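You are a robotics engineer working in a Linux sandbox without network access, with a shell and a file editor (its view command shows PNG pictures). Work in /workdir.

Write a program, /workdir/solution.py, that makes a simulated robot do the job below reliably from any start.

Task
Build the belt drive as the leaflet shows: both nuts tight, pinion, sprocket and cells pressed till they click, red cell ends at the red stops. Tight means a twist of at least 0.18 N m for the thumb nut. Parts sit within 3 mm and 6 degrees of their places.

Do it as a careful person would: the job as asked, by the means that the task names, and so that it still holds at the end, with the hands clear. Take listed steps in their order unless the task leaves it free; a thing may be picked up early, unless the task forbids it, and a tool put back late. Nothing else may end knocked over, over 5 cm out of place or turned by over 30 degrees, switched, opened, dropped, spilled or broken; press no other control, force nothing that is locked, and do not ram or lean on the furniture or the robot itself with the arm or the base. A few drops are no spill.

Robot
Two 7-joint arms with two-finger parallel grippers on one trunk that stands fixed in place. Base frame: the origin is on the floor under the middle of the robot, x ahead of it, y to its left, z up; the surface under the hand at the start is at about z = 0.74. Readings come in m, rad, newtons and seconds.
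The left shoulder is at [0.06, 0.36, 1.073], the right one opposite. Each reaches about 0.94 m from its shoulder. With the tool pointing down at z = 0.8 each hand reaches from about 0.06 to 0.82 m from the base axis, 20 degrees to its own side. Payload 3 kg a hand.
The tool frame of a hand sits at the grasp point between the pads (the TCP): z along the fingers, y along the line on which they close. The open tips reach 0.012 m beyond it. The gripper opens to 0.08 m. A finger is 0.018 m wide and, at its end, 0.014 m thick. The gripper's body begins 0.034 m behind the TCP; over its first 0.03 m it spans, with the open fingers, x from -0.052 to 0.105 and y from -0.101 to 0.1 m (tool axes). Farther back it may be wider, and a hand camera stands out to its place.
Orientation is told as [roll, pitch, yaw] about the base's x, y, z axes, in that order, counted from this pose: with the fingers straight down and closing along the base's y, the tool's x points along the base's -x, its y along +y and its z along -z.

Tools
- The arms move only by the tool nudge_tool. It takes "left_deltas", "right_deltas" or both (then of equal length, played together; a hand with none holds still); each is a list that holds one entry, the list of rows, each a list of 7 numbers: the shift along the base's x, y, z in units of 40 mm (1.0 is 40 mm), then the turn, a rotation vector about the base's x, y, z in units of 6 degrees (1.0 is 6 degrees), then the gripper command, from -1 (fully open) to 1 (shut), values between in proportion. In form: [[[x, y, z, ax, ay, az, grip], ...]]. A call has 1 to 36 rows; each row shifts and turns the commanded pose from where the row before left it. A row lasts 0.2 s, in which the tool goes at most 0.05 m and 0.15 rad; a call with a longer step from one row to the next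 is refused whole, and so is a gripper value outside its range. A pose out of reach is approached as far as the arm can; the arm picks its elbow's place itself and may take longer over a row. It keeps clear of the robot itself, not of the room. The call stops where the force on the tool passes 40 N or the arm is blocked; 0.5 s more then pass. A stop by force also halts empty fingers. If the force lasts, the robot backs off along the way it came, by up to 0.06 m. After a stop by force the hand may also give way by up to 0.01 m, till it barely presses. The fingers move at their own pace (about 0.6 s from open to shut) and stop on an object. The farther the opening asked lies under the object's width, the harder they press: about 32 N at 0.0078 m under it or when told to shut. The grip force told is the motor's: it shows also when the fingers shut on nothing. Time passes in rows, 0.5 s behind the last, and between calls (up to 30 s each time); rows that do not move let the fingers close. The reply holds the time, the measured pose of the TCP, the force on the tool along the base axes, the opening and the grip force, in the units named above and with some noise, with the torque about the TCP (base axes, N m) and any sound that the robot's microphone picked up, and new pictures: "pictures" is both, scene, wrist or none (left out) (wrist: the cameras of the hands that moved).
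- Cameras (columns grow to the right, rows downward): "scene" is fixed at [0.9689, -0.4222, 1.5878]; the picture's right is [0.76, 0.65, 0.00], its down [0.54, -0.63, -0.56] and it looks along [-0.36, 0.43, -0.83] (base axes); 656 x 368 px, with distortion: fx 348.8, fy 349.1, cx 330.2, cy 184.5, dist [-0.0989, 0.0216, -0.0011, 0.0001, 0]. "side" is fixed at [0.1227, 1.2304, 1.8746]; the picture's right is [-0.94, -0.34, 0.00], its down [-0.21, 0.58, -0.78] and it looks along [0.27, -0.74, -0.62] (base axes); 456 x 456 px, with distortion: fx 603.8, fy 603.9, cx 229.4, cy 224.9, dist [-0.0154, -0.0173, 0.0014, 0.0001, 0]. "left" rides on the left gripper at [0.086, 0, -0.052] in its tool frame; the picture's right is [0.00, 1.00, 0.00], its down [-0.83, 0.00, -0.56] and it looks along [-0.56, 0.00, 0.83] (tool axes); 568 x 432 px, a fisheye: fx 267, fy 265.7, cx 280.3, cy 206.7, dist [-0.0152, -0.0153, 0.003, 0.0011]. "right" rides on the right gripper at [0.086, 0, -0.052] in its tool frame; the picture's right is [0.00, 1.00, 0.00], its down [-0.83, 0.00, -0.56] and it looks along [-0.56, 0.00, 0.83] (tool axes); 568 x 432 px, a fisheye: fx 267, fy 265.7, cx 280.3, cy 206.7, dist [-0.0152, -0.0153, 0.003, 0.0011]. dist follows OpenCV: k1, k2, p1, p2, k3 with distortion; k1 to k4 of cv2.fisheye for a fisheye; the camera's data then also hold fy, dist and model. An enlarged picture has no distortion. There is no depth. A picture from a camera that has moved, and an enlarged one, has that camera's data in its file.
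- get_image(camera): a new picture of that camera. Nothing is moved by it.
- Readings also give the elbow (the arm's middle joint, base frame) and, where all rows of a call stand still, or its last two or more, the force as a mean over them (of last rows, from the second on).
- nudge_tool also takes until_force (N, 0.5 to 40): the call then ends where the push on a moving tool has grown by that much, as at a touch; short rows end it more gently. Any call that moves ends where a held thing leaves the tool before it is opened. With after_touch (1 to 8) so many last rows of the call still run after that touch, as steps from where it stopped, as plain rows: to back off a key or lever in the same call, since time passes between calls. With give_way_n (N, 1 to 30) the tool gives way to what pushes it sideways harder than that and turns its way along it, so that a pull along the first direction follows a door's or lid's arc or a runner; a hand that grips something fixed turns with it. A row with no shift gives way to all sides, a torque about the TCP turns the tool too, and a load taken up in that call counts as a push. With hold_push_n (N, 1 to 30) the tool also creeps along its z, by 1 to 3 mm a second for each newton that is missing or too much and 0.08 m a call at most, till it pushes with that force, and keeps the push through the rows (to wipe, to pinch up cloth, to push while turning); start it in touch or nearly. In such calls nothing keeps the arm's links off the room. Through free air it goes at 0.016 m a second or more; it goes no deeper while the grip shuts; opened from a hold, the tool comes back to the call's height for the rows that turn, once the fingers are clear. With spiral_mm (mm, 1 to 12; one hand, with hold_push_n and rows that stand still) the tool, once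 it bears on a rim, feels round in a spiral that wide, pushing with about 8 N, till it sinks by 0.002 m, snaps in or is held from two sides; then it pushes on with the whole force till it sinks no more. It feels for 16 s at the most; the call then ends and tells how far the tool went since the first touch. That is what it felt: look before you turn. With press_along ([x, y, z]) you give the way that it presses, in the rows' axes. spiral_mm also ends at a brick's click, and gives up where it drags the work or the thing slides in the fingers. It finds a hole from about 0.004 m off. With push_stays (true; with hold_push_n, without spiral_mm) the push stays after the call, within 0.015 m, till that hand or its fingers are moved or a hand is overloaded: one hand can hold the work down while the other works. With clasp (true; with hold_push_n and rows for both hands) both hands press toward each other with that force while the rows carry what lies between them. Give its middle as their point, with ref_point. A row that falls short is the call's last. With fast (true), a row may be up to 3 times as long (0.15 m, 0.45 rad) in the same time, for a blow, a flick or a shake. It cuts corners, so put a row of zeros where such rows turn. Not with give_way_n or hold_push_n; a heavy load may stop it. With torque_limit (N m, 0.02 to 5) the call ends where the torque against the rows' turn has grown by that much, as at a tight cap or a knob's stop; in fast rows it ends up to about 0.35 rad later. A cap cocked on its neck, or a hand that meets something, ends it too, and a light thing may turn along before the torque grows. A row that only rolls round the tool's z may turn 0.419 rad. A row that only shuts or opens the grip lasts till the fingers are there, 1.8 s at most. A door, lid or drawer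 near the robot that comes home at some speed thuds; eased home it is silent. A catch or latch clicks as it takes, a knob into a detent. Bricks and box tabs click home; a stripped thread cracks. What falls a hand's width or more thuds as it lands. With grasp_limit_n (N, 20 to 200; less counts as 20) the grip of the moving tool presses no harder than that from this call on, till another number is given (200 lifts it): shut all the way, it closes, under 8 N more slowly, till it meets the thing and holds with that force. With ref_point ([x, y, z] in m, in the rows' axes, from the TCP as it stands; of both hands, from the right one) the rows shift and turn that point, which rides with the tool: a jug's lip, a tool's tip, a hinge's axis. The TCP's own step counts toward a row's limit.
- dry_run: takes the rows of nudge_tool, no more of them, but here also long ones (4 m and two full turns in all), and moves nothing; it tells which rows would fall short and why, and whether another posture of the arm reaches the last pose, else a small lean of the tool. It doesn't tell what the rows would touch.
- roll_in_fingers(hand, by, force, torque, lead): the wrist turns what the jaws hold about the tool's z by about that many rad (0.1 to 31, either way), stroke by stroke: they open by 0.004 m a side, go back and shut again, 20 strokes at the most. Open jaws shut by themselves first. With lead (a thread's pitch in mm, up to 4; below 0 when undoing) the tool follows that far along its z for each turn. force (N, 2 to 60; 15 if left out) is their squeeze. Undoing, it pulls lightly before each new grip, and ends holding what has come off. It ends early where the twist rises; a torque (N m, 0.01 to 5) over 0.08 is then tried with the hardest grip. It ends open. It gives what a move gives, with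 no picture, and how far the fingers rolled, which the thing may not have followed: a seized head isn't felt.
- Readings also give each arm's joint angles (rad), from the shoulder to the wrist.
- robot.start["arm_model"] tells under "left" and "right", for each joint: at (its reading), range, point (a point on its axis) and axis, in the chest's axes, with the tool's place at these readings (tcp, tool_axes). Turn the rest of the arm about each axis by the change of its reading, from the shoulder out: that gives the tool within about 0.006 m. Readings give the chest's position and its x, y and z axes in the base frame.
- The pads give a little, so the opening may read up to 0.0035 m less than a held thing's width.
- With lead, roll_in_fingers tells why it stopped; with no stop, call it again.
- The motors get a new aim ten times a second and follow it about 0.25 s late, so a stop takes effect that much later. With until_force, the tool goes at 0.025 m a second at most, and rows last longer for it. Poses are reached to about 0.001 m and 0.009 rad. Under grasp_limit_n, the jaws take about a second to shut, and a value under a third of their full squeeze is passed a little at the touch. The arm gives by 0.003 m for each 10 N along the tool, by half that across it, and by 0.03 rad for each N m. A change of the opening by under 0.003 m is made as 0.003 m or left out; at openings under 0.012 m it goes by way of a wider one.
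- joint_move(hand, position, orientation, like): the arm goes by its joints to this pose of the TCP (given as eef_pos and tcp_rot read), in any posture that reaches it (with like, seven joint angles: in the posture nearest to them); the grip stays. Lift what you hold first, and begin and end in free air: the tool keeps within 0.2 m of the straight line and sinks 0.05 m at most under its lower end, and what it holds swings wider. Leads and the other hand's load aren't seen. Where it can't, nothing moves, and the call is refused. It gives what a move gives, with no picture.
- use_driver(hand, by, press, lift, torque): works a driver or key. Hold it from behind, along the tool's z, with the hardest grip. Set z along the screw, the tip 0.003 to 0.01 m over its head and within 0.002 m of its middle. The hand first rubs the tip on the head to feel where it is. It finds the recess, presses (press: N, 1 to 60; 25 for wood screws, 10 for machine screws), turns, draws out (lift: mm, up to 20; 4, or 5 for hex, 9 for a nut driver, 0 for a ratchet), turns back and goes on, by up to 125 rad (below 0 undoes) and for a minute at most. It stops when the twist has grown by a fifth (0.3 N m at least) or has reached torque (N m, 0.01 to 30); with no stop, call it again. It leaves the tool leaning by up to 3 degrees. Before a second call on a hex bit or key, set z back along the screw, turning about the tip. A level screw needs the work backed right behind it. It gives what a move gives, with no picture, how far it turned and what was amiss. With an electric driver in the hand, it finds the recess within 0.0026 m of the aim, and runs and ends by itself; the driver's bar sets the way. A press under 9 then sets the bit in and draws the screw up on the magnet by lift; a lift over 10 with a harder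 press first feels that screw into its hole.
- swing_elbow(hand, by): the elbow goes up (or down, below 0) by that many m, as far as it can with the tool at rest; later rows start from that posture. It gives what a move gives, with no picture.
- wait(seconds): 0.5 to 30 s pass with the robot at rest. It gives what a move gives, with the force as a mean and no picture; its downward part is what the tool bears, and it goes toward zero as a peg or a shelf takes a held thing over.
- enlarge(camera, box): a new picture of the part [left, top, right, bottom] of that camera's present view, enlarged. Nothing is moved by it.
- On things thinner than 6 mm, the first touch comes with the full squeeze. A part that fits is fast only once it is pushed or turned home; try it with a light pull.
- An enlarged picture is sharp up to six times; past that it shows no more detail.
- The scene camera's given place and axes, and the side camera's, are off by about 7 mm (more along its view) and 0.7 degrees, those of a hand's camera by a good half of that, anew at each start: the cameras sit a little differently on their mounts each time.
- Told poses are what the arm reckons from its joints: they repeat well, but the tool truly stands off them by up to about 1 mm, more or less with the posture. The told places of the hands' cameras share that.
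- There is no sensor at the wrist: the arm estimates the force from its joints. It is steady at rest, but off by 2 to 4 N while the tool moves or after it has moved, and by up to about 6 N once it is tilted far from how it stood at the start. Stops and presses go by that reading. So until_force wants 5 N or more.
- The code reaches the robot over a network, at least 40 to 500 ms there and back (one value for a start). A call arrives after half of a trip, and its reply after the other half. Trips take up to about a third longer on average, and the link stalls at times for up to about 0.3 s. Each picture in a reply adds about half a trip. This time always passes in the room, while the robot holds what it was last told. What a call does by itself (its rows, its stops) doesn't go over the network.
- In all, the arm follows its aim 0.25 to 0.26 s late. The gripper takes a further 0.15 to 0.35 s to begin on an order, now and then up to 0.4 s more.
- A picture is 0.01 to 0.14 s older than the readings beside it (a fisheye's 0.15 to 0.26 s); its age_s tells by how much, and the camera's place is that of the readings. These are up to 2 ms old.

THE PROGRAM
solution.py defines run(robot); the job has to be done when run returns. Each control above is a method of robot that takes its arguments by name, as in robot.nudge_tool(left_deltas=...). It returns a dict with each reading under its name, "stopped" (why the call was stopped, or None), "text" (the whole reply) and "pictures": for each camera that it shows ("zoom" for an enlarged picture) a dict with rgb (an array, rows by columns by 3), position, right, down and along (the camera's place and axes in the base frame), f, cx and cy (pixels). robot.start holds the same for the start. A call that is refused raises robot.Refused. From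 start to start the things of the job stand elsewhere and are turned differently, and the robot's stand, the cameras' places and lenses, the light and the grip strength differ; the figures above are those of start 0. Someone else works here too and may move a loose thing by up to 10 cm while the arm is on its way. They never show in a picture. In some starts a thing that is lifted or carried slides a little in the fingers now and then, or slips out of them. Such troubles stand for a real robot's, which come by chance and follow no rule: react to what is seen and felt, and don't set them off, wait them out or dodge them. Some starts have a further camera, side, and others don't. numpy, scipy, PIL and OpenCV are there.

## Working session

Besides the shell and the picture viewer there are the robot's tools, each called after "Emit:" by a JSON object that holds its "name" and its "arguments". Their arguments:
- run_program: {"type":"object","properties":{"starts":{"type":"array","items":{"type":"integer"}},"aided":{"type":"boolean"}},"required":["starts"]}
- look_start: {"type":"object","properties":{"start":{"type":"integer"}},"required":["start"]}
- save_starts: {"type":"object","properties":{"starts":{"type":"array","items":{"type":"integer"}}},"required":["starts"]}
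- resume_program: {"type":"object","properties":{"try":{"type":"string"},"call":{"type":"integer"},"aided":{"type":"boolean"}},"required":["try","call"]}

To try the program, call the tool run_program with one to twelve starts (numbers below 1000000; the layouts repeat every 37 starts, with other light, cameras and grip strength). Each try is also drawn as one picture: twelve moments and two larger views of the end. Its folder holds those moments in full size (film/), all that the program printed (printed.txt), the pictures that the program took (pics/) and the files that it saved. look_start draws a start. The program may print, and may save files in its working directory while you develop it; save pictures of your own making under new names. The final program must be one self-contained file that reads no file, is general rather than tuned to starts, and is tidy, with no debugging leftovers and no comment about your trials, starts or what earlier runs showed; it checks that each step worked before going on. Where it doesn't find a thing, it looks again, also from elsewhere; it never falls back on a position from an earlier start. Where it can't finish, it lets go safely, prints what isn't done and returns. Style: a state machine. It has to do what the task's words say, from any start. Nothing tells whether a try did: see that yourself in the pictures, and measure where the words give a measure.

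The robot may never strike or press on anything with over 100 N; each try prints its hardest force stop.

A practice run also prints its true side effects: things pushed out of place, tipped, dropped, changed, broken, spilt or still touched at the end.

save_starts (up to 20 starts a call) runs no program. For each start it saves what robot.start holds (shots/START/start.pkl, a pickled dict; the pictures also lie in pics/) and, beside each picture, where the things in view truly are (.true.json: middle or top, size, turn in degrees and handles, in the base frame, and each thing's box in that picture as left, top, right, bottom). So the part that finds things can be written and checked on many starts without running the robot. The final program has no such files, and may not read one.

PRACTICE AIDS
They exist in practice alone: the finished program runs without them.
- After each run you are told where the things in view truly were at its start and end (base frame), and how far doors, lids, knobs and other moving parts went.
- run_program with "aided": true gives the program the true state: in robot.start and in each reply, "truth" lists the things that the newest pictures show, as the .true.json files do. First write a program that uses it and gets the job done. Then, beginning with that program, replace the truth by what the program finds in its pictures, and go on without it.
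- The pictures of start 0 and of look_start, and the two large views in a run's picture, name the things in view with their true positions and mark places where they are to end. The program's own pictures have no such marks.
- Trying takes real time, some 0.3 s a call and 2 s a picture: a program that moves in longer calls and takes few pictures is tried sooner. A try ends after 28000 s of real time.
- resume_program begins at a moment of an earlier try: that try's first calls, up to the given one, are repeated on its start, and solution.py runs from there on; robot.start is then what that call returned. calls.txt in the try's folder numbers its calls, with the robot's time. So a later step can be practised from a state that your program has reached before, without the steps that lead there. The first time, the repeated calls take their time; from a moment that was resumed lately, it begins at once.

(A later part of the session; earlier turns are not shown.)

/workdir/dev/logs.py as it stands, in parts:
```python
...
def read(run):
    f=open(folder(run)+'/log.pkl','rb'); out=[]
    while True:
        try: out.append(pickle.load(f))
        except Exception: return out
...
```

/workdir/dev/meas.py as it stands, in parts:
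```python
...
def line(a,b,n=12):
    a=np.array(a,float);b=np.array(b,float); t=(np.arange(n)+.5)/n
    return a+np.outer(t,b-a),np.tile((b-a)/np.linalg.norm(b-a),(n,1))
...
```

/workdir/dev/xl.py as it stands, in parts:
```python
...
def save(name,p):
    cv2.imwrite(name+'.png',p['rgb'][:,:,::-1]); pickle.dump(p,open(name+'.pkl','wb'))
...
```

View /workdir/runs/018_start2/film.png

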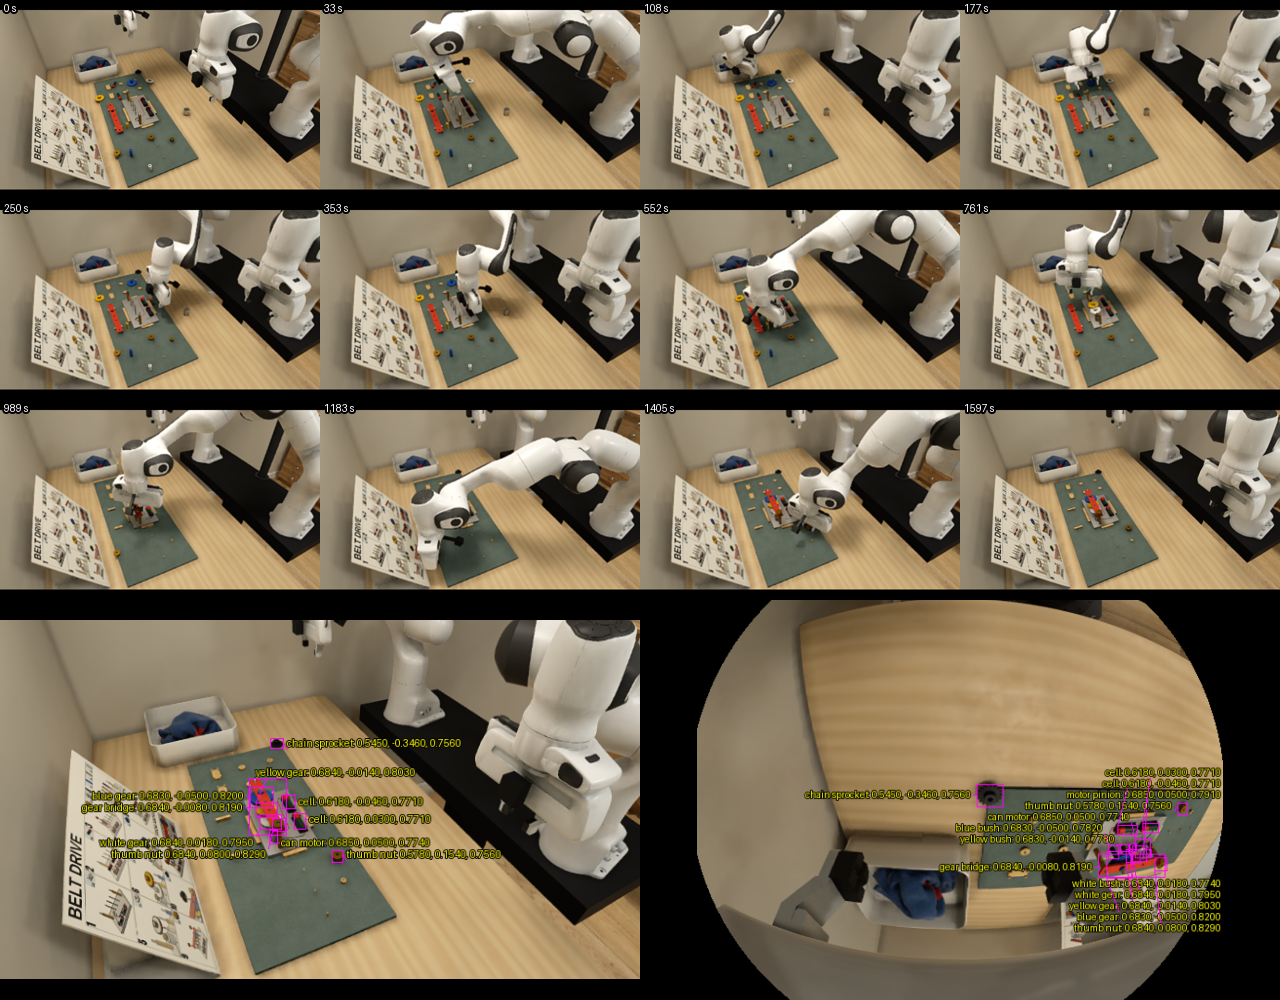

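```bash
cd /workdir/runs; head -n 175 018_start2/printed.txt | grep -v "^\[.*\(choose_part\|inspect\|release\|verify\|aim\)" | cut -c1-130
```

```text
[2] find_plate t0
[6] survey t5
      plate (657.8,-6.8,760.3) 0.78
      plate (658.4,-6.1,761.2) 0.78
      missing []
      plan right cost 7.9 lean -80 skew -20 tilt 12 st 624
      seen cell 0.64 at (61.4,-259.9,-3.9) tilt 90.0 moved (1.3,1.1,0.3)
      plan right cost 6.9 lean -60 skew 0 tilt 30 st 660
[52] pick_up t111
Trouble in 'aim': the right arm was stopped: stopped in row 35 (right hand): the held thing left the tool; the commanded pose is n
[65] recover t139
[67] search_for_part t142
      missing []
      plan right cost 8.9 lean 110 skew 0 tilt 21 st 605
      seen cell 0.85 at (62.7,-146.6,-4.6) tilt 90.0 moved (0.9,0.2,-0.1)
      plan right cost 7.9 lean 110 skew 0 tilt 20 st 606
[77] pick_up t179
      in hand 0.69 (-0.2,0.2,-0.3) rot(-0.1,-0.5,0.1)
      seat (0.3,0.8,1.2) rot(0.0,-0.0,0.1)
[92] insert t203
[105] press t223
      push 20 {} z 790.7 clicks 1 
      seated? 0.73 (0.2,0.2,-0.3) rot(0.0,-0.0,-0.2)
Done: press the first cell in.
      plan right cost 20.0 lean inf skew 0 tilt 8 st 511
      seen cell 0.77 at (-78.7,-36.4,-4.1) tilt 90.0 moved (-0.3,0.3,0.8)
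      plan right cost 19.3 lean inf skew 0 tilt 15 st 496
[123] pick_up t252
[135] set_down t270
      plan right cost 3.4 lean 100 skew 0 tilt 10 st 407
      seen cell 0.83 at (-175.5,-81.8,-12.4) tilt 90.0 moved (4.4,-2.4,1.5)
      plan right cost 2.5 lean 100 skew 0 tilt 10 st 410
[150] pick_up t303
      in hand 0.72 (0.4,0.4,0.7) rot(-0.0,-0.1,0.2)
      seat (0.2,0.7,1.1) rot(-0.0,0.0,0.1)
[166] insert t328
[177] press t345
      push 20 {} z 790.5 clicks 2 
      seated? 0.76 (0.3,0.3,-0.2) rot(-0.0,0.0,-0.0)
Done: press the second cell in.
      plan left cost 2.6 lean 0 skew 0 tilt 5 st 411
      seen motor 0.42 at (-205.0,101.1,2.0) tilt 0.0 moved (0.3,-0.6,-0.1)
      plan left cost 1.9 lean 0 skew 0 tilt 0 st 397
[194] pick_up t379
      in hand 0.40 (0.2,0.0,0.3) rot(0.2,0.2,-0.0)
      seat (-0.3,-0.1,0.1) rot(0.0,0.0,-0.1)
[208] insert t401
      seated? 0.43 (0.3,0.3,-1.4) rot(0.0,0.0,-0.0)
Done: set the motor in its well.
      plan left cost 1.2 lean 10 skew 0 tilt 10 st 482
      seen pinion 0.72 at (-63.0,224.6,1.1) tilt 0.0 moved (1.3,-0.5,-0.6)
      plan left cost 1.2 lean 10 skew 0 tilt 10 st 510
      plan left cost 1.2 lean 10 skew 0 tilt 10 st 510
      seen pinion 0.73 at (-62.9,225.6,0.7) tilt 7.0 moved (0.0,0.9,-0.3)
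      plan left cost 0.3 lean 10 skew 0 tilt 11 st 514
[232] pick_up t443
      in hand 0.65 (-0.3,0.0,-0.4) rot(0.0,1.0,0.0)
      seat (-0.2,0.6,0.3) rot(0.0,0.0,0.0)
[244] insert t462
      push 20 {} z 798.7 clicks 3 
      seated? 0.73 (0.9,-0.8,-0.6) rot(0.0,0.0,0.0)
Done: press the pinion on.
      plan left cost 2.8 lean 0 skew 0 tilt 1 st 584
      seen white bush 0.73 at (68.7,307.6,1.1) tilt 0.0 moved (0.8,0.3,-0.0)
      plan left cost 1.8 lean 0 skew 0 tilt 0 st 588
[268] pick_up t499
      in hand 0.58 (-0.3,0.1,-0.3) rot(-0.2,0.4,0.0)
      seat (-0.4,-0.2,0.6) rot(0.0,0.0,-0.4)
[282] insert t519
      seated? 0.45 (0.4,0.3,-1.3) rot(0.0,0.0,-0.0)
Done: put the white bush on.
      plan left cost 2.5 lean 0 skew 0 tilt 1 st 655
      seen yellow bush 0.95 at (83.8,80.6,4.8) tilt 0.0 moved (0.5,0.1,-0.3)
      plan left cost 1.5 lean 0 skew 0 tilt 0 st 657
[301] pick_up t552
      in hand 0.92 (-0.2,-0.1,-0.2) rot(0.5,0.2,-0.0)
      seat (-0.0,0.1,0.2) rot(0.0,0.0,-0.2)
[313] insert t568
      seated? 0.92 (0.0,-0.2,0.6) rot(0.0,0.0,0.1)
Done: put the yellow bush on.
      plan left cost 2.2 lean 0 skew 0 tilt 1 st 638
      seen blue bush 0.95 at (112.9,224.7,9.4) tilt 0.0 moved (-0.1,0.4,0.3)
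      plan left cost 1.2 lean 0 skew 0 tilt 0 st 642
[333] pick_up t600
      in hand 0.87 (-0.2,0.1,-0.2) rot(-0.4,0.1,0.0)
      seat (-0.5,-0.1,-0.6) rot(0.0,0.0,-0.1)
[349] insert t621
      seated? 0.95 (0.2,0.4,0.5) rot(0.0,0.0,0.0)
Done: put the blue bush on.
      plan right cost 1.6 lean 20 skew 0 tilt 8 st 422
      seen white gear 0.69 at (-142.7,-223.0,-8.1) tilt 13.7 moved (1.0,0.1,-0.1)
      plan right cost 0.6 lean 20 skew 0 tilt 7 st 420
[371] pick_up t655
      in hand 0.46 (-0.3,0.2,-0.4) rot(0.0,0.4,0.0)
      seat (0.1,0.3,1.1) rot(0.0,0.0,-0.1)
[387] insert t680
      seated? 0.49 (0.2,0.7,-1.0) rot(0.0,0.0,0.0)
Done: put the white gear on.
      plan right cost 1.2 lean -10 skew 0 tilt 9 st 671
      seen yellow gear 0.83 at (160.7,-178.4,-2.5) tilt 0.0 moved (0.2,1.1,1.1)
      plan right cost 0.2 lean -10 skew 0 tilt 10 st 667
[407] pick_up t712
      in hand 0.81 (0.1,0.3,0.1) rot(-0.0,0.2,0.0)
      seat (0.1,0.6,0.9) rot(0.0,0.0,-0.1)
[424] insert t734
      seated? 0.83 (-0.4,-1.2,1.2) rot(0.0,0.0,-0.0)
Done: put the yellow gear on.
      plan right cost 1.1 lean 0 skew 0 tilt 9 st 525
      seen blue gear 0.41 at (-34.7,-231.9,6.8) tilt 7.9 moved (1.7,3.0,-2.6)
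The blue gear is no longer where it was.
[446] search_for_part t767
      missing []
      plan right cost 1.0 lean 0 skew 0 tilt 1 st 552
      seen blue gear 0.79 at (22.1,-210.9,5.3) tilt 0.0 moved (0.7,1.0,-0.3)
      plan right cost 0.0 lean 0 skew 0 tilt 0 st 556
[456] pick_up t789
      in hand 0.70 (-0.2,0.2,-0.4) rot(0.0,0.2,0.0)
```

```bash
cd /workdir/runs; sed -n 175,225p 018_start2/printed.txt | grep -v "^\[.*\(choose_part\|inspect\|release\|aim\)" | cut -c1-130; for s in 19 32 0; do echo == $s; grep -v "^\[" 018_start$s/printed.txt | awk '/Done: put the bridge/{c=14} {print} c&&!--c{exit}' | grep -v "plan \|seat (" | cut -c1-110 | sed 's/^ *//' | tr '\n' ';' | sed 's/Done: /\n* /g' | cut -c1-900; echo; done
```

```text
      in hand 0.70 (-0.2,0.2,-0.4) rot(0.0,0.2,0.0)
      seat (-0.2,0.2,-0.2) rot(0.0,0.0,-0.1)
[472] insert t811
[486] verify t832
      seated? 0.82 (0.0,-0.4,1.1) rot(0.0,0.0,-0.0)
Done: put the blue gear on.
      plan right cost 7.8 lean 40 skew 0 tilt 40 st 665
      seen bridge 0.91 at (122.3,-0.2,2.4) tilt 0.0 moved (0.7,0.3,1.3)
      plan right cost 6.8 lean 40 skew 0 tilt 40 st 668
[496] pick_up t849
      in hand 0.92 (-0.0,0.0,0.0) rot(0.0,0.4,-0.1)
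      seat (0.1,0.6,1.2) rot(0.0,0.0,0.1)
[511] insert t868
      touch, off by (0.7,-0.7,4.1)
      push 10 {'spiral_mm': 3} z 828.6 clicks 3 stopped in row 5 (right hand): it sank and bears again, or is held from two sides;
[525] verify t895
      seated? 0.90 (-1.2,-2.8,10.2) rot(5.6,-6.1,-0.0)
The bridge is not on its seat.
      plan left cost 1.1 lean 0 skew 0 tilt 8 st 629
      seen bridge 0.89 at (23.8,-2.6,67.8) tilt 8.3 moved (-1.1,-0.4,-2.0)
      plan left cost 0.1 lean 0 skew 0 tilt 8 st 629
[535] pick_up t912
      in hand 0.93 (-0.1,-0.1,0.5) rot(0.4,0.1,-0.3)
      seat (-0.4,-1.7,-0.8) rot(0.0,0.0,-0.4)
[550] insert t930
[563] verify t950
      seated? 0.92 (0.2,-0.1,0.6) rot(0.0,0.0,-0.3)
Done: put the bridge on.
      plan left cost 1.0 lean 0 skew 0 tilt 2 st 552
      seen thumb nut 0.91 at (11.2,178.0,-4.2) tilt 0.0 moved (0.2,0.6,0.0)
      plan left cost 0.0 lean 0 skew 0 tilt 0 st 559
[572] pick_up t961
      in hand 0.92 (-0.0,-0.0,-0.1) rot(-0.0,-0.0,-0.0)
      seat (0.4,-1.9,-0.4) rot(0.0,0.0,-0.4)
[590] insert t983
[599] tighten t997
Trouble in 'tighten': the nut did not run home.
[604] recover t1164
== 19
plate (656.3,92.0,760.1) 0.60;plate (657.8,92.5,759.6) 0.77;missing [];seen cell 0.75 at (164.1,-244.6,-6.0) tilt 90.0 moved (0.0,0.3,-1.0);in hand 0.72 (-0.0,-0.1,0.0) rot(0.0,-0.4,-0.0);push 20 {} z 789.5 clicks 1 ;seated? 0.72 (0.2,0.3,-1.3) rot(0.0,-0.0,-0.5);
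* press the first cell in.;seen cell 0.72 at (145.8,-149.5,-5.6) tilt 90.0 moved (2.2,1.2,-0.6);in hand 0.87 (-0.3,-0.1,-0.4) rot(-0.0,0.6,-0.0);push 20 {} z 789.7 clicks 2 ;seated? 0.74 (-0.1,0.1,-0.5) rot(0.0,0.0,-0.5);
* press the second cell in.;seen motor 0.53 at (-38.4,185.6,9.5) tilt 0.0 moved (1.5,1.7,-1.2);touch, off by (-0.3,0.4,1.5);Trouble in 'aim': the motor has left the fingers.;missing [];seen motor 0.51 at (-39.8,187.5,9.7) tilt 0.0 moved (1.4,3.7,-0.9);in hand 0.42 (-0.4,-0.8,-0.4) rot(0.8,-0.4,0.0);seated? 0.44 (0.7,1.3,-0.9) rot(0.0,0.0,-0.0);
* set the motor in its well.;seen pinion 0.75 at (-62.0,224.6,2.2) tilt 10.0 moved (3.1,-0.4,1.0);in hand 0.81 (0.1,-1.0,0.3) rot(-0.0,6.6,-0.0);touch, off by (0.6,-0.7,4.9);push 10 {'spiral_mm': 3} z 802.1 clicks 2 stopped in row 5 (left hand): it sank and bears again, or is h;push 20 {} z 796.7 clicks 3 ;seated? 0.73 (0.8,0.6,-1.8) rot(0.0,0.0,-0.0);
* press the pinion on.;seen white bush 0.82 at (81.1,319.7,2.1) tilt 0.0 moved (1.6,4.2,1.0);in hand 0.62 (-0.5,-1.1,-0.6) rot(-0.0,0.3,-0.0);seated? 0.49 (0.2,-0.9,-0.9) rot(0.0,0.0,0.0);
* put the white bush on.;seen yellow bush 0.92 at (184.4,191.0,-4.0) tilt 0.0 moved (1.5,1.7,-0.3);in hand 0.92 (-0.3,-1.0,-0.4) rot(-0.2,0.4,0.0);seated? 0.89 (0.0,-0.5,-0.1) rot(0.0,0.0,0.1);
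* put the yellow bush on.;seen blue bush 0.93 at (152.9,109.7,9.7) tilt 0.0 moved (0.8,2.2,0.7);in hand 0.91 (-0.1,-0.9,-0.1) rot(-0.4,0.4,-0.0);seated? 0.94 (0.8,-0.2,-0.7) rot(0.0,0.0,-0.0);
* put the blue bush on.;seen white gear 0.29 at (54.0,-269.7,5.6) tilt 14.1 moved (14.0,8.2,6.0);The white gear is no longer where it was.;missing [];seen white gear 0.76 at (60.7,-254.9,-3.2) tilt 0.0 moved (0.7,0.8,-0.5);in hand 0.50 (0.2,-0.2,0.3) rot(-0.0,0.4,0.0);seated? 0.62 (-0.4,-0.3,1.3) rot(0.0,0.0,-0.0);
* put the white gear on.;seen yellow gear 0.86 at (21.6,-170.8,5.9) tilt 0.0 moved (-0.1,-0.7,0.2);in hand 0.82 (0.3,-0.1,0.4) rot(0.0,0.2,-0.0);touch, off by (0.3,0.2,5.7);push 10 {'spiral_mm': 3} z 814.8 clicks 3 stopped in row 5 (right hand): it sank and bears again, or is ;seated? 0.81 (0.1,0.5,0.9) rot(0.0,0.0,-0.0);
* put the yellow gear on.;seen blue gear 0.80 at (-119.0,-190.8,4.8) tilt 0.0 moved (0.8,0.9,-0.5);Trouble in 'aim': the right arm was stopped: stopped in row 5 (right hand): the held thing left the tool; the ;missing [];seen blue gear 0.83 at (-117.6,-191.7,5.6) tilt 0.0 moved (1.0,0.2,-0.1);in hand 0.78 (0.1,0.0,0.2) rot(-0.4,0.2,0.0);seated? 0.82 (0.3,-0.1,1.4) rot(0.0,0.0,-0.0);
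* put the blue gear on.;seen bridge 0.96 at (121.7,3.5,0.9) tilt 0.0 moved (0.3,4.3,-0.5);seen bridge 0.94 at (124.4,-0.1,2.7) tilt 2.1 moved (2.7,-3.6,2.2);seen bridge 0.87 at (121.7,2.4,0.8) tilt 0.0 moved (-2.7,2.5,-0.5);in hand 0.94 (0.6,-0.7,0.0) rot(-0.2,-0.0,-0.4);touch, off by (0.5,0.6,6.2);push 10 {'spiral_mm': 3} z 824.1 clicks 3 stopped in row 5 (left hand): it sank and bears again, or is h;seated? 0.91 (-1.2,0.6,0.4) rot(0.0,0.0,0.3);
* put the bridge on.;seen thumb nut 0.71 at (144.2,203.2,-5.8) tilt 0.0 moved (1.9,2.8,-1.5);Trouble in 'aim': the left arm was stopped: stopped in row 6 (left hand): the held thing left the tool; the co;missing [];seen thumb nut 0.86 at (71.2,226.2,-4.3) tilt 0.0 moved (0.3,2.3,1.0);in hand 0.93 (0.1,-1.0,0.1) rot(-0.0,-0.1,-0.0);Trouble in 'tighten': the nut did not run home.;seen thumb nut 0.84 at (137.3,188.9,-4.4) tilt 0.0 moved (-0.5,1.5,-0.4);

== 32
plate (658.8,43.1,761.6) 0.86;plate (658.3,43.5,761.9) 0.83;missing [];seen cell 0.85 at (139.2,-261.6,-4.7) tilt 90.0 moved (0.9,0.0,0.3);in hand 0.85 (-0.2,0.3,-0.3) rot(0.0,0.5,0.1);push 20 {} z 790.7 clicks 1 ;seated? 0.74 (0.4,0.8,0.2) rot(0.0,-0.0,-0.3);
* press the first cell in.;seen cell 0.77 at (72.8,-194.9,-5.3) tilt 90.0 moved (0.6,0.4,-1.0);in hand 0.70 (-1.0,0.3,-1.4) rot(0.0,-0.9,-0.1);push 20 {} z 790.8 clicks 2 ;seated? 0.77 (-0.2,0.1,0.1) rot(0.0,0.0,0.3);
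* press the second cell in.;seen motor 0.51 at (-141.6,129.1,1.6) tilt 0.0 moved (0.7,-0.2,0.4);in hand 0.45 (-7.3,0.3,-8.4) rot(-1.1,-48.5,-0.5);touch, off by (0.1,-0.2,2.5);seen motor 0.58 at (-79.5,182.6,0.9) tilt 90.0 moved (0.4,2.8,-9.1);seen motor 0.51 at (-81.0,182.2,1.2) tilt 90.0 moved (-1.5,-0.4,-0.7);seen motor 0.52 at (-81.9,175.2,10.0) tilt 0.0 moved (-2.0,-5.9,0.0);in hand 0.46 (-0.0,0.2,0.0) rot(0.6,0.7,-0.0);seated? 0.48 (0.1,-0.3,-0.6) rot(0.0,0.0,0.0);
* set the motor in its well.;seen pinion 0.71 at (-62.8,224.7,1.7) tilt 0.0 moved (1.4,-0.6,0.4);in hand 0.69 (0.1,0.2,0.1) rot(-0.0,0.0,-0.0);push 20 {} z 802.7 clicks 3 ;seated? 0.72 (1.0,-0.7,-0.6) rot(0.0,0.0,0.0);
* press the pinion on.;seen white bush 0.70 at (69.8,354.4,-8.1) tilt 0.0 moved (-1.4,-2.1,-1.1);in hand 0.59 (-0.4,0.4,-0.5) rot(-0.5,0.4,0.0);seated? 0.41 (-0.2,-0.1,0.3) rot(0.0,0.0,0.0);
* put the white bush on.;seen yellow bush 0.95 at (177.5,159.0,-3.8) tilt 0.0 moved (1.7,0.5,0.1);in hand 0.97 (-0.3,0.2,-0.5) rot(-0.1,0.3,0.0);seated? 0.93 (-0.7,-0.2,0.3) rot(0.0,0.0,0.0);
* put the yellow bush on.;seen blue bush 0.92 at (183.5,52.0,0.6) tilt 0.0 moved (1.8,0.6,0.4);in hand 0.97 (-0.1,0.2,-0.1) rot(0.1,0.2,-0.1);seated? 0.94 (0.4,0.4,-0.4) rot(0.0,0.0,0.0);
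* put the blue bush on.;seen white gear 0.75 at (11.0,-281.9,2.1) tilt 11.6 moved (-0.1,1.5,1.9);in hand 0.44 (0.1,0.3,0.2) rot(-0.0,1.3,0.0);touch, off by (0.3,0.3,4.6);push 10 {'spiral_mm': 3} z 809.0 clicks 3 stopped in row 5 (right hand): it sank and bears again, or is ;seated? 0.59 (-0.4,-0.6,1.3) rot(0.0,0.0,0.0);
* put the white gear on.;seen yellow gear 0.86 at (153.5,-164.5,-2.1) tilt 0.0 moved (-0.7,0.8,1.5);in hand 0.81 (0.0,0.3,0.1) rot(0.0,0.3,-0.0);touch, off by (-0.5,-0.3,2.5);push 10 {'spiral_mm': 3} z 818.4 clicks 3 stopped in row 5 (right hand): it sank and bears again, or is ;seated? 0.81 (-0.0,-0.3,1.9) rot(0.0,0.0,-0.0);
* put the yellow gear on.;seen blue gear 0.80 at (-50.5,-204.3,8.8) tilt 9.8 moved (0.4,0.5,-0.4);in hand 0.74 (-0.2,0.5,-0.3) rot(0.0,4.3,-0.0);seated? 0.79 (0.3,-0.0,0.4) rot(0.0,0.0,0.0);
* put the blue gear on.;seen bridge 0.91 at (122.1,1.5,0.7) tilt 0.0 moved (0.5,1.8,-0.5);Trouble in 'pick_up': the left arm did not reach its goal.;seen bridge 0.94 at (121.4,1.3,0.5) tilt 0.0 moved (-0.7,-0.2,-0.0);Trouble in 'inspect': the left arm did not reach its goal.;Trouble in 'inspect': the left arm did not reach its goal.;Trouble in 'inspect': the left arm did not reach its goal.;Trouble in 'inspect': the left arm did not reach its goal.;Trouble in 'inspect': the left arm did not reach its goal.;Trouble in 'inspect': the left arm did not reach its goal.;Trouble in 'inspect': the left arm did not reach its goal.;Trouble in 'inspect': the left arm did not reach its goal.;Trouble in 'inspect': the left arm did not reach its goal.;Trouble in 'inspect': the left arm did not reach its goal.;Trouble in 'inspect': the left arm did not reach its goal.;Not done: put the bridge on.;Not d

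== 0
plate (658.1,42.8,760.1) 0.84;plate (657.9,43.5,759.3) 0.82;missing [];seen cell 0.73 at (161.9,-326.7,-5.0) tilt 90.0 moved (1.8,0.7,-0.4);seen cell 0.81 at (162.5,-327.3,-5.3) tilt 90.0 moved (0.6,-0.6,-0.3);seen cell 0.73 at (-16.2,-199.3,-5.1) tilt 90.0 moved (4.4,0.5,-0.1);in hand 0.74 (-0.1,0.1,-0.1) rot(-0.0,0.4,-0.2);push 20 {} z 790.1 clicks 1 ;seated? 0.77 (0.1,0.4,-0.1) rot(-0.0,-0.0,-0.2);
* press the first cell in.;no plan;There seems to be no way to take the cell.;missing [];seen cell 0.83 at (220.0,-223.5,-14.1) tilt 90.0 moved (-0.8,1.5,-0.2);seen cell 0.72 at (-20.2,-199.8,-5.5) tilt 90.0 moved (-0.5,0.6,-0.5);in hand 0.74 (-0.2,0.1,-0.2) rot(-0.0,-0.0,-0.0);push 20 {} z 790.1 clicks 2 ;seated? 0.79 (-0.0,0.4,-0.2) rot(-0.0,-0.0,-0.4);
* press the second cell in.;seen motor 0.51 at (-100.0,123.8,11.0) tilt 0.0 moved (0.5,0.9,0.1);in hand 0.48 (-0.1,0.1,-0.0) rot(0.0,0.7,-0.0);seated? 0.52 (0.2,0.1,-0.1) rot(0.0,0.0,0.0);
* set the motor in its well.;seen pinion 0.74 at (-62.6,224.8,2.4) tilt 0.0 moved (1.6,-0.1,1.1);in hand 0.73 (-0.1,0.2,-0.1) rot(0.0,0.0,0.0);push 20 {} z 800.2 clicks 3 ;seated? 0.71 (0.5,-0.2,0.5) rot(0.0,0.0,0.0);
* press the pinion on.;seen white bush 0.90 at (-9.0,242.8,1.6) tilt 0.0 moved (1.4,0.2,0.5);in hand 0.73 (-0.4,0.2,-0.6) rot(0.2,0.3,0.0);seated? 0.49 (0.3,0.2,0.5) rot(0.0,0.0,0.0);
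* put the white bush on.;seen yellow bush 0.87 at (77.7,36.8,5.7) tilt 0.0 moved (0.8,0.1,0.5);in hand 0.91 (-0.2,0.0,-0.3) rot(0.4,0.3,0.0);seated? 0.94 (0.4,0.1,-0.6) rot(0.0,0.0,0.0);
* put the yellow bush on.;seen blue bush 0.92 at (114.1,174.8,10.5) tilt 0.0 moved (0.6,0.4,1.4);in hand 0.95 (-0.0,0.3,0.0) rot(-0.4,0.4,0.0);seated? 0.91 (-0.5,0.1,1.2) rot(0.0,0.0,0.0);
* put the blue bush on.;seen white gear 0.76 at (42.5,-298.7,-2.9) tilt 0.0 moved (1.2,2.7,-0.2);in hand 0.73 (-0.3,0.1,-0.4) rot(-0.0,0.3,0.0);touch, off by (-0.6,1.8,19.6);push 10 {'spiral_mm': 3} z 806.9 clicks 3 stopped in row 5 (right hand): it sank and bears again, or is ;seated? 0.67 (-0.7,0.0,1.6) rot(0.0,0.0,-0.0);
* put the white gear on.;seen yellow gear 0.85 at (139.8,-138.0,-3.3) tilt 0.0 moved (-0.0,0.8,0.0);in hand 0.80 (0.0,0.1,0.0) rot(-0.0,0.4,0.0);touch, off by (-0.3,-0.6,1.5);seated? 0.81 (-0.7,-1.0,1.3) rot(0.0,0.0,-0.0);
* put the yellow gear on.;seen blue gear 0.79 at (-140.0,-226.3,0.7) tilt 13.7 moved (0.7,-0.3,-0.7);in hand 0.72 (-0.1,0.0,-0.1) rot(-0.1,-0.0,-0.0);seated? 0.83 (-0.1,-0.2,-0.3) rot(0.0,0.0,0.0);
* put the blue gear on.;seen bridge 0.93 at (122.1,1.1,0.9) tilt 0.0 moved (0.4,1.8,-0.5);in hand 0.94 (-0.0,-0.2,0.2) rot(0.1,0.1,-0.0);seated? 0.92 (0.5,-0.6,0.0) rot(0.0,0.0,-0.3);
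* put the bridge on.;seen thumb nut 0.96 at (110.4,218.6,-3.5) tilt 0.0 moved (0.6,0.4,0.8);in hand 0.93 (-0.0,0.2,-0.1) rot(0.0,-0.0,0.0);touch, off by (-0.6,0.4,1.7);Trouble in 'tighten': the nut did not run home.;seen thumb nut 0.89 at (37.9,180.2,-3.7) tilt 0.0 moved (0.5,-0.2,0.4);in hand 0.84 (0.0,0.2,-0.0) rot(0.0,0.1,0.0);touch, off by (-0.4,0.6,7.4);
```

```bash
cd /workdir/dev; cat logs.py; cat > calls.py <<'E'
# calls.py run first last [full]
import sys
from logs import *
import numpy as np
L=read(sys.argv[1] if not sys.argv[1].isdigit() else int(sys.argv[1])); a,b=int(sys.argv[2]),int(sys.argv[3]); full=len(sys.argv)>4
f=lambda v,k=1,p=1:'('+','.join('%.*f'%(p,k*x) for x in np.ravel(v))+')'
for i in range(a,min(b+1,len(L))):
    n,k,r,w,c=L[i]
    if n in('enlarge','get_image'): print(i,n); continue
    h=k.get('hand') or ('left' if 'left_deltas' in k else 'right')
    rows=k.get(h+'_deltas'); o={x:y for x,y in k.items() if 'deltas' not in x and x not in('hand','press_along')}
    d='' if rows is None else '%d rows d%s g%.0f'%(len(rows[0]),f(np.sum(rows[0],0)[:3],40),(1-rows[0][-1][6])*40)
    extra=[l for l in r['text'].splitlines() if not l.startswith(('left_','right_','time_s','chest'))]
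    print(i,n[:5],h[0],d,o or '','t%.0f'%r['time_s'],f(r[h+'_eef_pos'],1e3),f(r[h+'_tcp_rot'],57.3,0),'F',f(r[h+'_force'],1,0),'w%.1f'%(r[h+'_width']*1e3),(f(r[h+'_joint angles'],1,2) if full else ''),' | '.join(extra)[:420 if full else 260])
E
python3 calls.py 018_start2 596 605; python3 calls.py 018_start32 476 496 full
```

```text
import pickle,glob,numpy as np,cv2
np.set_printoptions(precision=2,suppress=True,linewidth=200)
def folder(run):
    if isinstance(run,int): return sorted(glob.glob(f'/workdir/runs/*_start{run}/log.pkl'))[-1][:-8]
    return glob.glob(f'/workdir/runs/{run}*')[0]
def read(run):
    f=open(folder(run)+'/log.pkl','rb'); out=[]
    while True:
        try: out.append(pickle.load(f))
        except Exception: return out
def decoded(r):
    r=dict(r)
    if r.get('pictures'): r['pictures']={c:{**p,'rgb':cv2.imdecode(p['rgb'],1)} for c,p in r['pictures'].items()}
    return r
596 nudge l 2 rows d(0.3,0.9,0.3) g0  t991 (684.7,79.6,857.9) (0,-0,-128) F (-0,1,-2) w23.6  left joints allow a turn about the tool's z of: [2.269, -4.363]
597 nudge l 2 rows d(-0.3,-0.1,-0.8) g0  t993 (684.2,79.5,856.3) (-0,0,-128) F (0,1,-2) w23.6  left joints allow a turn about the tool's z of: [2.269, -4.363]
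598 nudge l 9 rows d(0.2,0.0,-8.2) g0 {'until_force': 7} t995 (684.2,79.8,848.2) (-0,0,-128) F (1,1,-1) w23.6  left joints allow a turn about the tool's z of: [2.269, -4.363]
599 nudge l 4 rows d(0.2,-0.3,-3.3) g0 {'until_force': 7} t997 (684.2,80.2,846.8) (0,0,-127) F (0,4,3) w23.6  left joints allow a turn about the tool's z of: [2.269, -4.363]
600 roll_ l  {'by': 31, 'lead': 1.0, 'torque': 0.27} t1061 (683.4,80.1,844.0) (0,-0,122) F (0,2,-1) w38.0  fingers rolled: 17.628 | strokes: 7
601 roll_ l  {'by': 31, 'lead': 1.0, 'torque': 0.27} t1124 (683.5,79.4,844.0) (-1,-0,121) F (-0,0,-1) w37.8  fingers rolled: 15.708 | strokes: 6
602 roll_ l  {'by': 31, 'lead': 1.0, 'torque': 0.27} t1161 (683.3,79.7,843.9) (-1,-0,152) F (1,1,-1) w37.3  fingers rolled: 5.707 | strokes: 4 | stopped: the twist at the wrist rose to the torque asked for
603 nudge l 1 rows d(0.0,0.0,0.0) g33  t1163 (683.3,79.7,843.9) (-1,-0,152) F (1,1,-1) w33.3  left joints allow a turn about the tool's z of: [0.873, -5.76]
604 nudge l 5 rows d(-0.0,-0.2,20.0) g33  t1164 (683.4,79.4,863.6) (-1,-0,152) F (1,1,-3) w33.3  left joints allow a turn about the tool's z of: [0.873, -5.76]
605 nudge l 1 rows d(0.0,0.0,0.0) g33  t1165 (683.4,79.4,863.4) (-1,-0,152) F (1,1,-2) w33.3  left joints allow a turn about the tool's z of: [0.873, -5.76]
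476 enlarge
477 nudge l 1 rows d(0.0,0.0,0.0) g34  t794 (782.5,97.0,811.0) (-3,-10,-89) F (-0,1,-1) w33.9 (2.86,-1.49,-1.88,1.03,-1.16,1.28,-0.90) left joints allow a turn about the tool's z of: [2.618, -2.967]
478 nudge l 4 rows d(1.1,-0.7,-3.4) g34  t796 (782.7,97.1,807.6) (-5,-10,-89) F (-0,0,1) w33.9 (2.85,-1.67,-1.59,0.98,-1.45,1.45,-0.89) left joints allow a turn about the tool's z of: [2.618, -2.793]
479 nudge l 2 rows d(0.9,-0.8,-0.0) g34  t797 (781.8,97.4,807.6) (-6,-10,-89) F (2,0,-1) w33.9 (2.86,-1.72,-1.50,0.97,-1.54,1.50,-0.89) left joints allow a turn about the tool's z of: [2.618, -2.967]
480 nudge l 1 rows d(1.8,-1.1,-0.0) g34  t798 (781.7,97.5,807.3) (-6,-10,-89) F (1,1,-1) w33.9 (2.86,-1.67,-1.58,0.97,-1.46,1.47,-0.89) left joints allow a turn about the tool's z of: [2.618, -2.967]
481 nudge l 1 rows d(1.9,-1.2,0.3) g34  t799 (781.8,97.4,807.6) (-6,-10,-89) F (1,2,-1) w33.9 (2.86,-1.67,-1.58,0.97,-1.46,1.47,-0.89) left joints allow a turn about the tool's z of: [2.618, -2.967]
482 nudge l 13 rows d(-0.2,-4.5,-39.3) g34 {'until_force': 7} t802 (778.1,97.9,776.0) (-6,-10,-89) F (1,1,-2) w33.9 (2.85,-1.73,-1.58,0.97,-1.49,1.43,-0.90) left joints allow a turn about the tool's z of: [0.0, -2.967]
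483 nudge l 4 rows d(3.5,-5.0,-7.7) g34  t803 (778.1,97.8,776.1) (-6,-10,-89) F (1,1,-2) w33.9 (2.85,-1.73,-1.58,0.97,-1.49,1.43,-0.90) left hand out of reach, approached as far as the arm can: row 2 (row 2: joint 1, 2 at its end (1 is at the shoulder); short by 0.003 m and 0.0 rad) | left joints allow a turn about the tool's z of: [2.618, -2.967]
484 nudge l 4 rows d(3.5,-4.9,-7.8) g34  t805 (778.3,97.9,774.7) (-6,-10,-89) F (1,1,-0) w33.9 (2.86,-1.73,-1.58,0.97,-1.49,1.43,-0.90) left hand out of reach, approached as far as the arm can: row 2 (row 2: joint 1, 2 at its end (1 is at the shoulder); short by 0.004 m and 0.0 rad) | left joints allow a turn about the tool's z of: [2.618, -2.967]
485 nudge l 4 rows d(3.3,-5.0,-6.4) g34  t806 (778.2,97.8,774.2) (-6,-10,-89) F (0,1,0) w33.9 (2.86,-1.73,-1.58,0.97,-1.49,1.43,-0.90) left hand out of reach, approached as far as the arm can: row 2 (row 2: joint 1, 2 at its end (1 is at the shoulder); short by 0.004 m and 0.0 rad) | left joints allow a turn about the tool's z of: [2.618, -2.967]
486 nudge l 4 rows d(3.4,-4.9,-5.9) g34  t807 (777.9,98.2,772.7) (-6,-10,-89) F (-0,0,-1) w33.9 (2.85,-1.73,-1.59,0.97,-1.49,1.43,-0.89) left hand out of reach, approached as far as the arm can: row 2 (row 2: joint 1, 2 at its end (1 is at the shoulder); short by 0.004 m and 0.0 rad) | left joints allow a turn about the tool's z of: [2.618, -2.967]
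487 nudge l 1 rows d(0.0,0.0,0.0) g34  t808 (777.8,98.2,772.6) (-6,-10,-89) F (0,-0,-0) w33.9 (2.85,-1.73,-1.59,0.97,-1.49,1.43,-0.89) left joints allow a turn about the tool's z of: [2.618, -2.967]
488 nudge l 5 rows d(1.9,3.5,19.6) g34  t810 (779.4,102.2,792.6) (-6,-10,-89) F (1,2,-1) w33.9 (2.85,-1.61,-1.74,0.99,-1.31,1.37,-0.89) left joints allow a turn about the tool's z of: [2.618, -2.967]
489 nudge l 36 rows d(-53.3,54.5,20.1) g80  t818 (725.8,155.6,812.3) (-0,40,89) F (0,1,0) w80.1 (2.41,-1.36,-2.02,1.65,-0.64,0.71,1.92) left joints allow a turn about the tool's z of: [5.76, -0.698]
490 enlarge
491 nudge l 10 rows d(55.3,0.8,-19.6) g80  t822 (780.2,156.2,792.4) (0,40,90) F (1,3,-1) w80.1 (2.56,-1.46,-2.03,1.34,-0.59,0.82,1.83) left joints allow a turn about the tool's z of: [5.585, -0.524]
492 enlarge
493 nudge l 13 rows d(-51.6,-58.5,25.1) g80  t826 (738.3,109.6,842.5) (5,16,91) F (2,0,-0) w80.1 (2.85,-1.03,-2.35,1.43,-0.46,0.94,2.07) left hand out of reach, approached as far as the arm can: row 9 (row 9: joint 1, 7 at its end (1 is at the shoulder); short by 0.009 m and 0.052 rad) | left joints allow a turn about the tool's z of: [5.934, 0.0]
494 nudge l 3 rows d(-9.7,-11.9,-25.0) g80  t827 (737.6,110.1,840.4) (5,15,91) F (0,1,-1) w80.1 (2.86,-1.02,-2.35,1.44,-0.46,0.93,2.07) left hand out of reach, approached as far as the arm can: row 1 (row 1: joint 1, 7 at its end (1 is at the shoulder); short by 0.005 m and 0.017 rad) | left joints allow a turn about the tool's z of: [5.934, 0.0]
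495 nudge l 3 rows d(-9.0,-12.4,-22.9) g80  t828 (736.7,110.3,838.4) (6,15,91) F (0,1,-0) w80.1 (2.86,-1.03,-2.36,1.43,-0.46,0.94,2.07) left hand out of reach, approached as far as the arm can: row 1 (row 1: joint 1, 7 at its end (1 is at the shoulder); short by 0.005 m and 0.017 rad) | left joints allow a turn about the tool's z of: [5.934, 0.0]
496 nudge l 3 rows d(-8.1,-12.6,-20.9) g80  t829 (735.0,110.9,836.8) (5,15,90) F (1,1,-2) w80.1 (2.86,-1.03,-2.35,1.44,-0.47,0.94,2.07) left hand out of reach, approached as far as the arm can: row 1 (row 1: joint 1, 7 at its end (1 is at the shoulder); short by 0.005 m and 0.017 rad) | left joints allow a turn about the tool's z of: [5.934, 0.0]
```

```bash
cd /workdir/dev; cat kin.py | head -40; python3 - <<'E'
from logs import *
import numpy as np
from PIL import Image, ImageDraw
rows=[]
W=1300;H=150
im=Image.new('RGB',(W,H*8),'white'); d=ImageDraw.Draw(im)
cols=['red','green','blue','black','orange','purple','cyan']
for n,s in enumerate((2,19,32,0)):
    L=read(s)
    if n==0: print(L[0][2]['arm_model']['left']['range'], L[0][2]['arm_model']['right']['range'])
    for k,h in enumerate(('left','right')):
        J=np.array([r[h+'_joint angles'] for _,_,r,*_ in L if h+'_joint angles' in r]); y0=H*(2*n+k)+H/2
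        d.line([(0,y0),(W,y0)],fill='grey'); d.text((0,y0-70),f'{s} {h}',fill='black')
        for j in (0,1,2,4): d.line([(i*W/len(J),y0-J[i,j]*24) for i in range(len(J))],fill=cols[j])
im.save('/tmp/j.png')
E
```

```text
import numpy as np,pickle
from scipy.spatial.transform import Rotation as Rot
d=pickle.load(open('/workdir/shots/0/start.pkl','rb'))
m=d['arm_model']['left']
def fk(m,q):
    R=np.eye(3); t=np.zeros(3); P=[]
    for i in range(7):
        a=np.array(m['axis'][i]); p=np.array(m['point'][i]); Ri=Rot.from_rotvec(a/np.linalg.norm(a)*(q[i]-m['at'][i])).as_matrix()
        P.append(R@p+t)
        t=R@(p-Ri@p)+t; R=R@Ri
    return R@np.array(m['tcp'])+t+[0,0,1.0729],R@np.array(m['tool_axes']).T
print(fk(m,[0.499, 0.709, 0.101, 1.3, -0.333, 0.859, 0.747]))
print(fk(m,[0.319, 0.579, 0.192, 1.567, -0.122, 1.002, 0.548]))
[[-2.86234, 2.86234], [-1.72788, 1.72788], [-2.86234, 2.86234], [0.10472, 3.03687], [-2.86234, 2.86234], [-0.57596, 3.12414], [-3.64774, 2.07694]] [[-2.86234, 2.86234], [-1.72788, 1.72788], [-2.86234, 2.86234], [0.10472, 3.03687], [-2.86234, 2.86234], [-0.57596, 3.12414], [-3.64774, 2.07694]]
```

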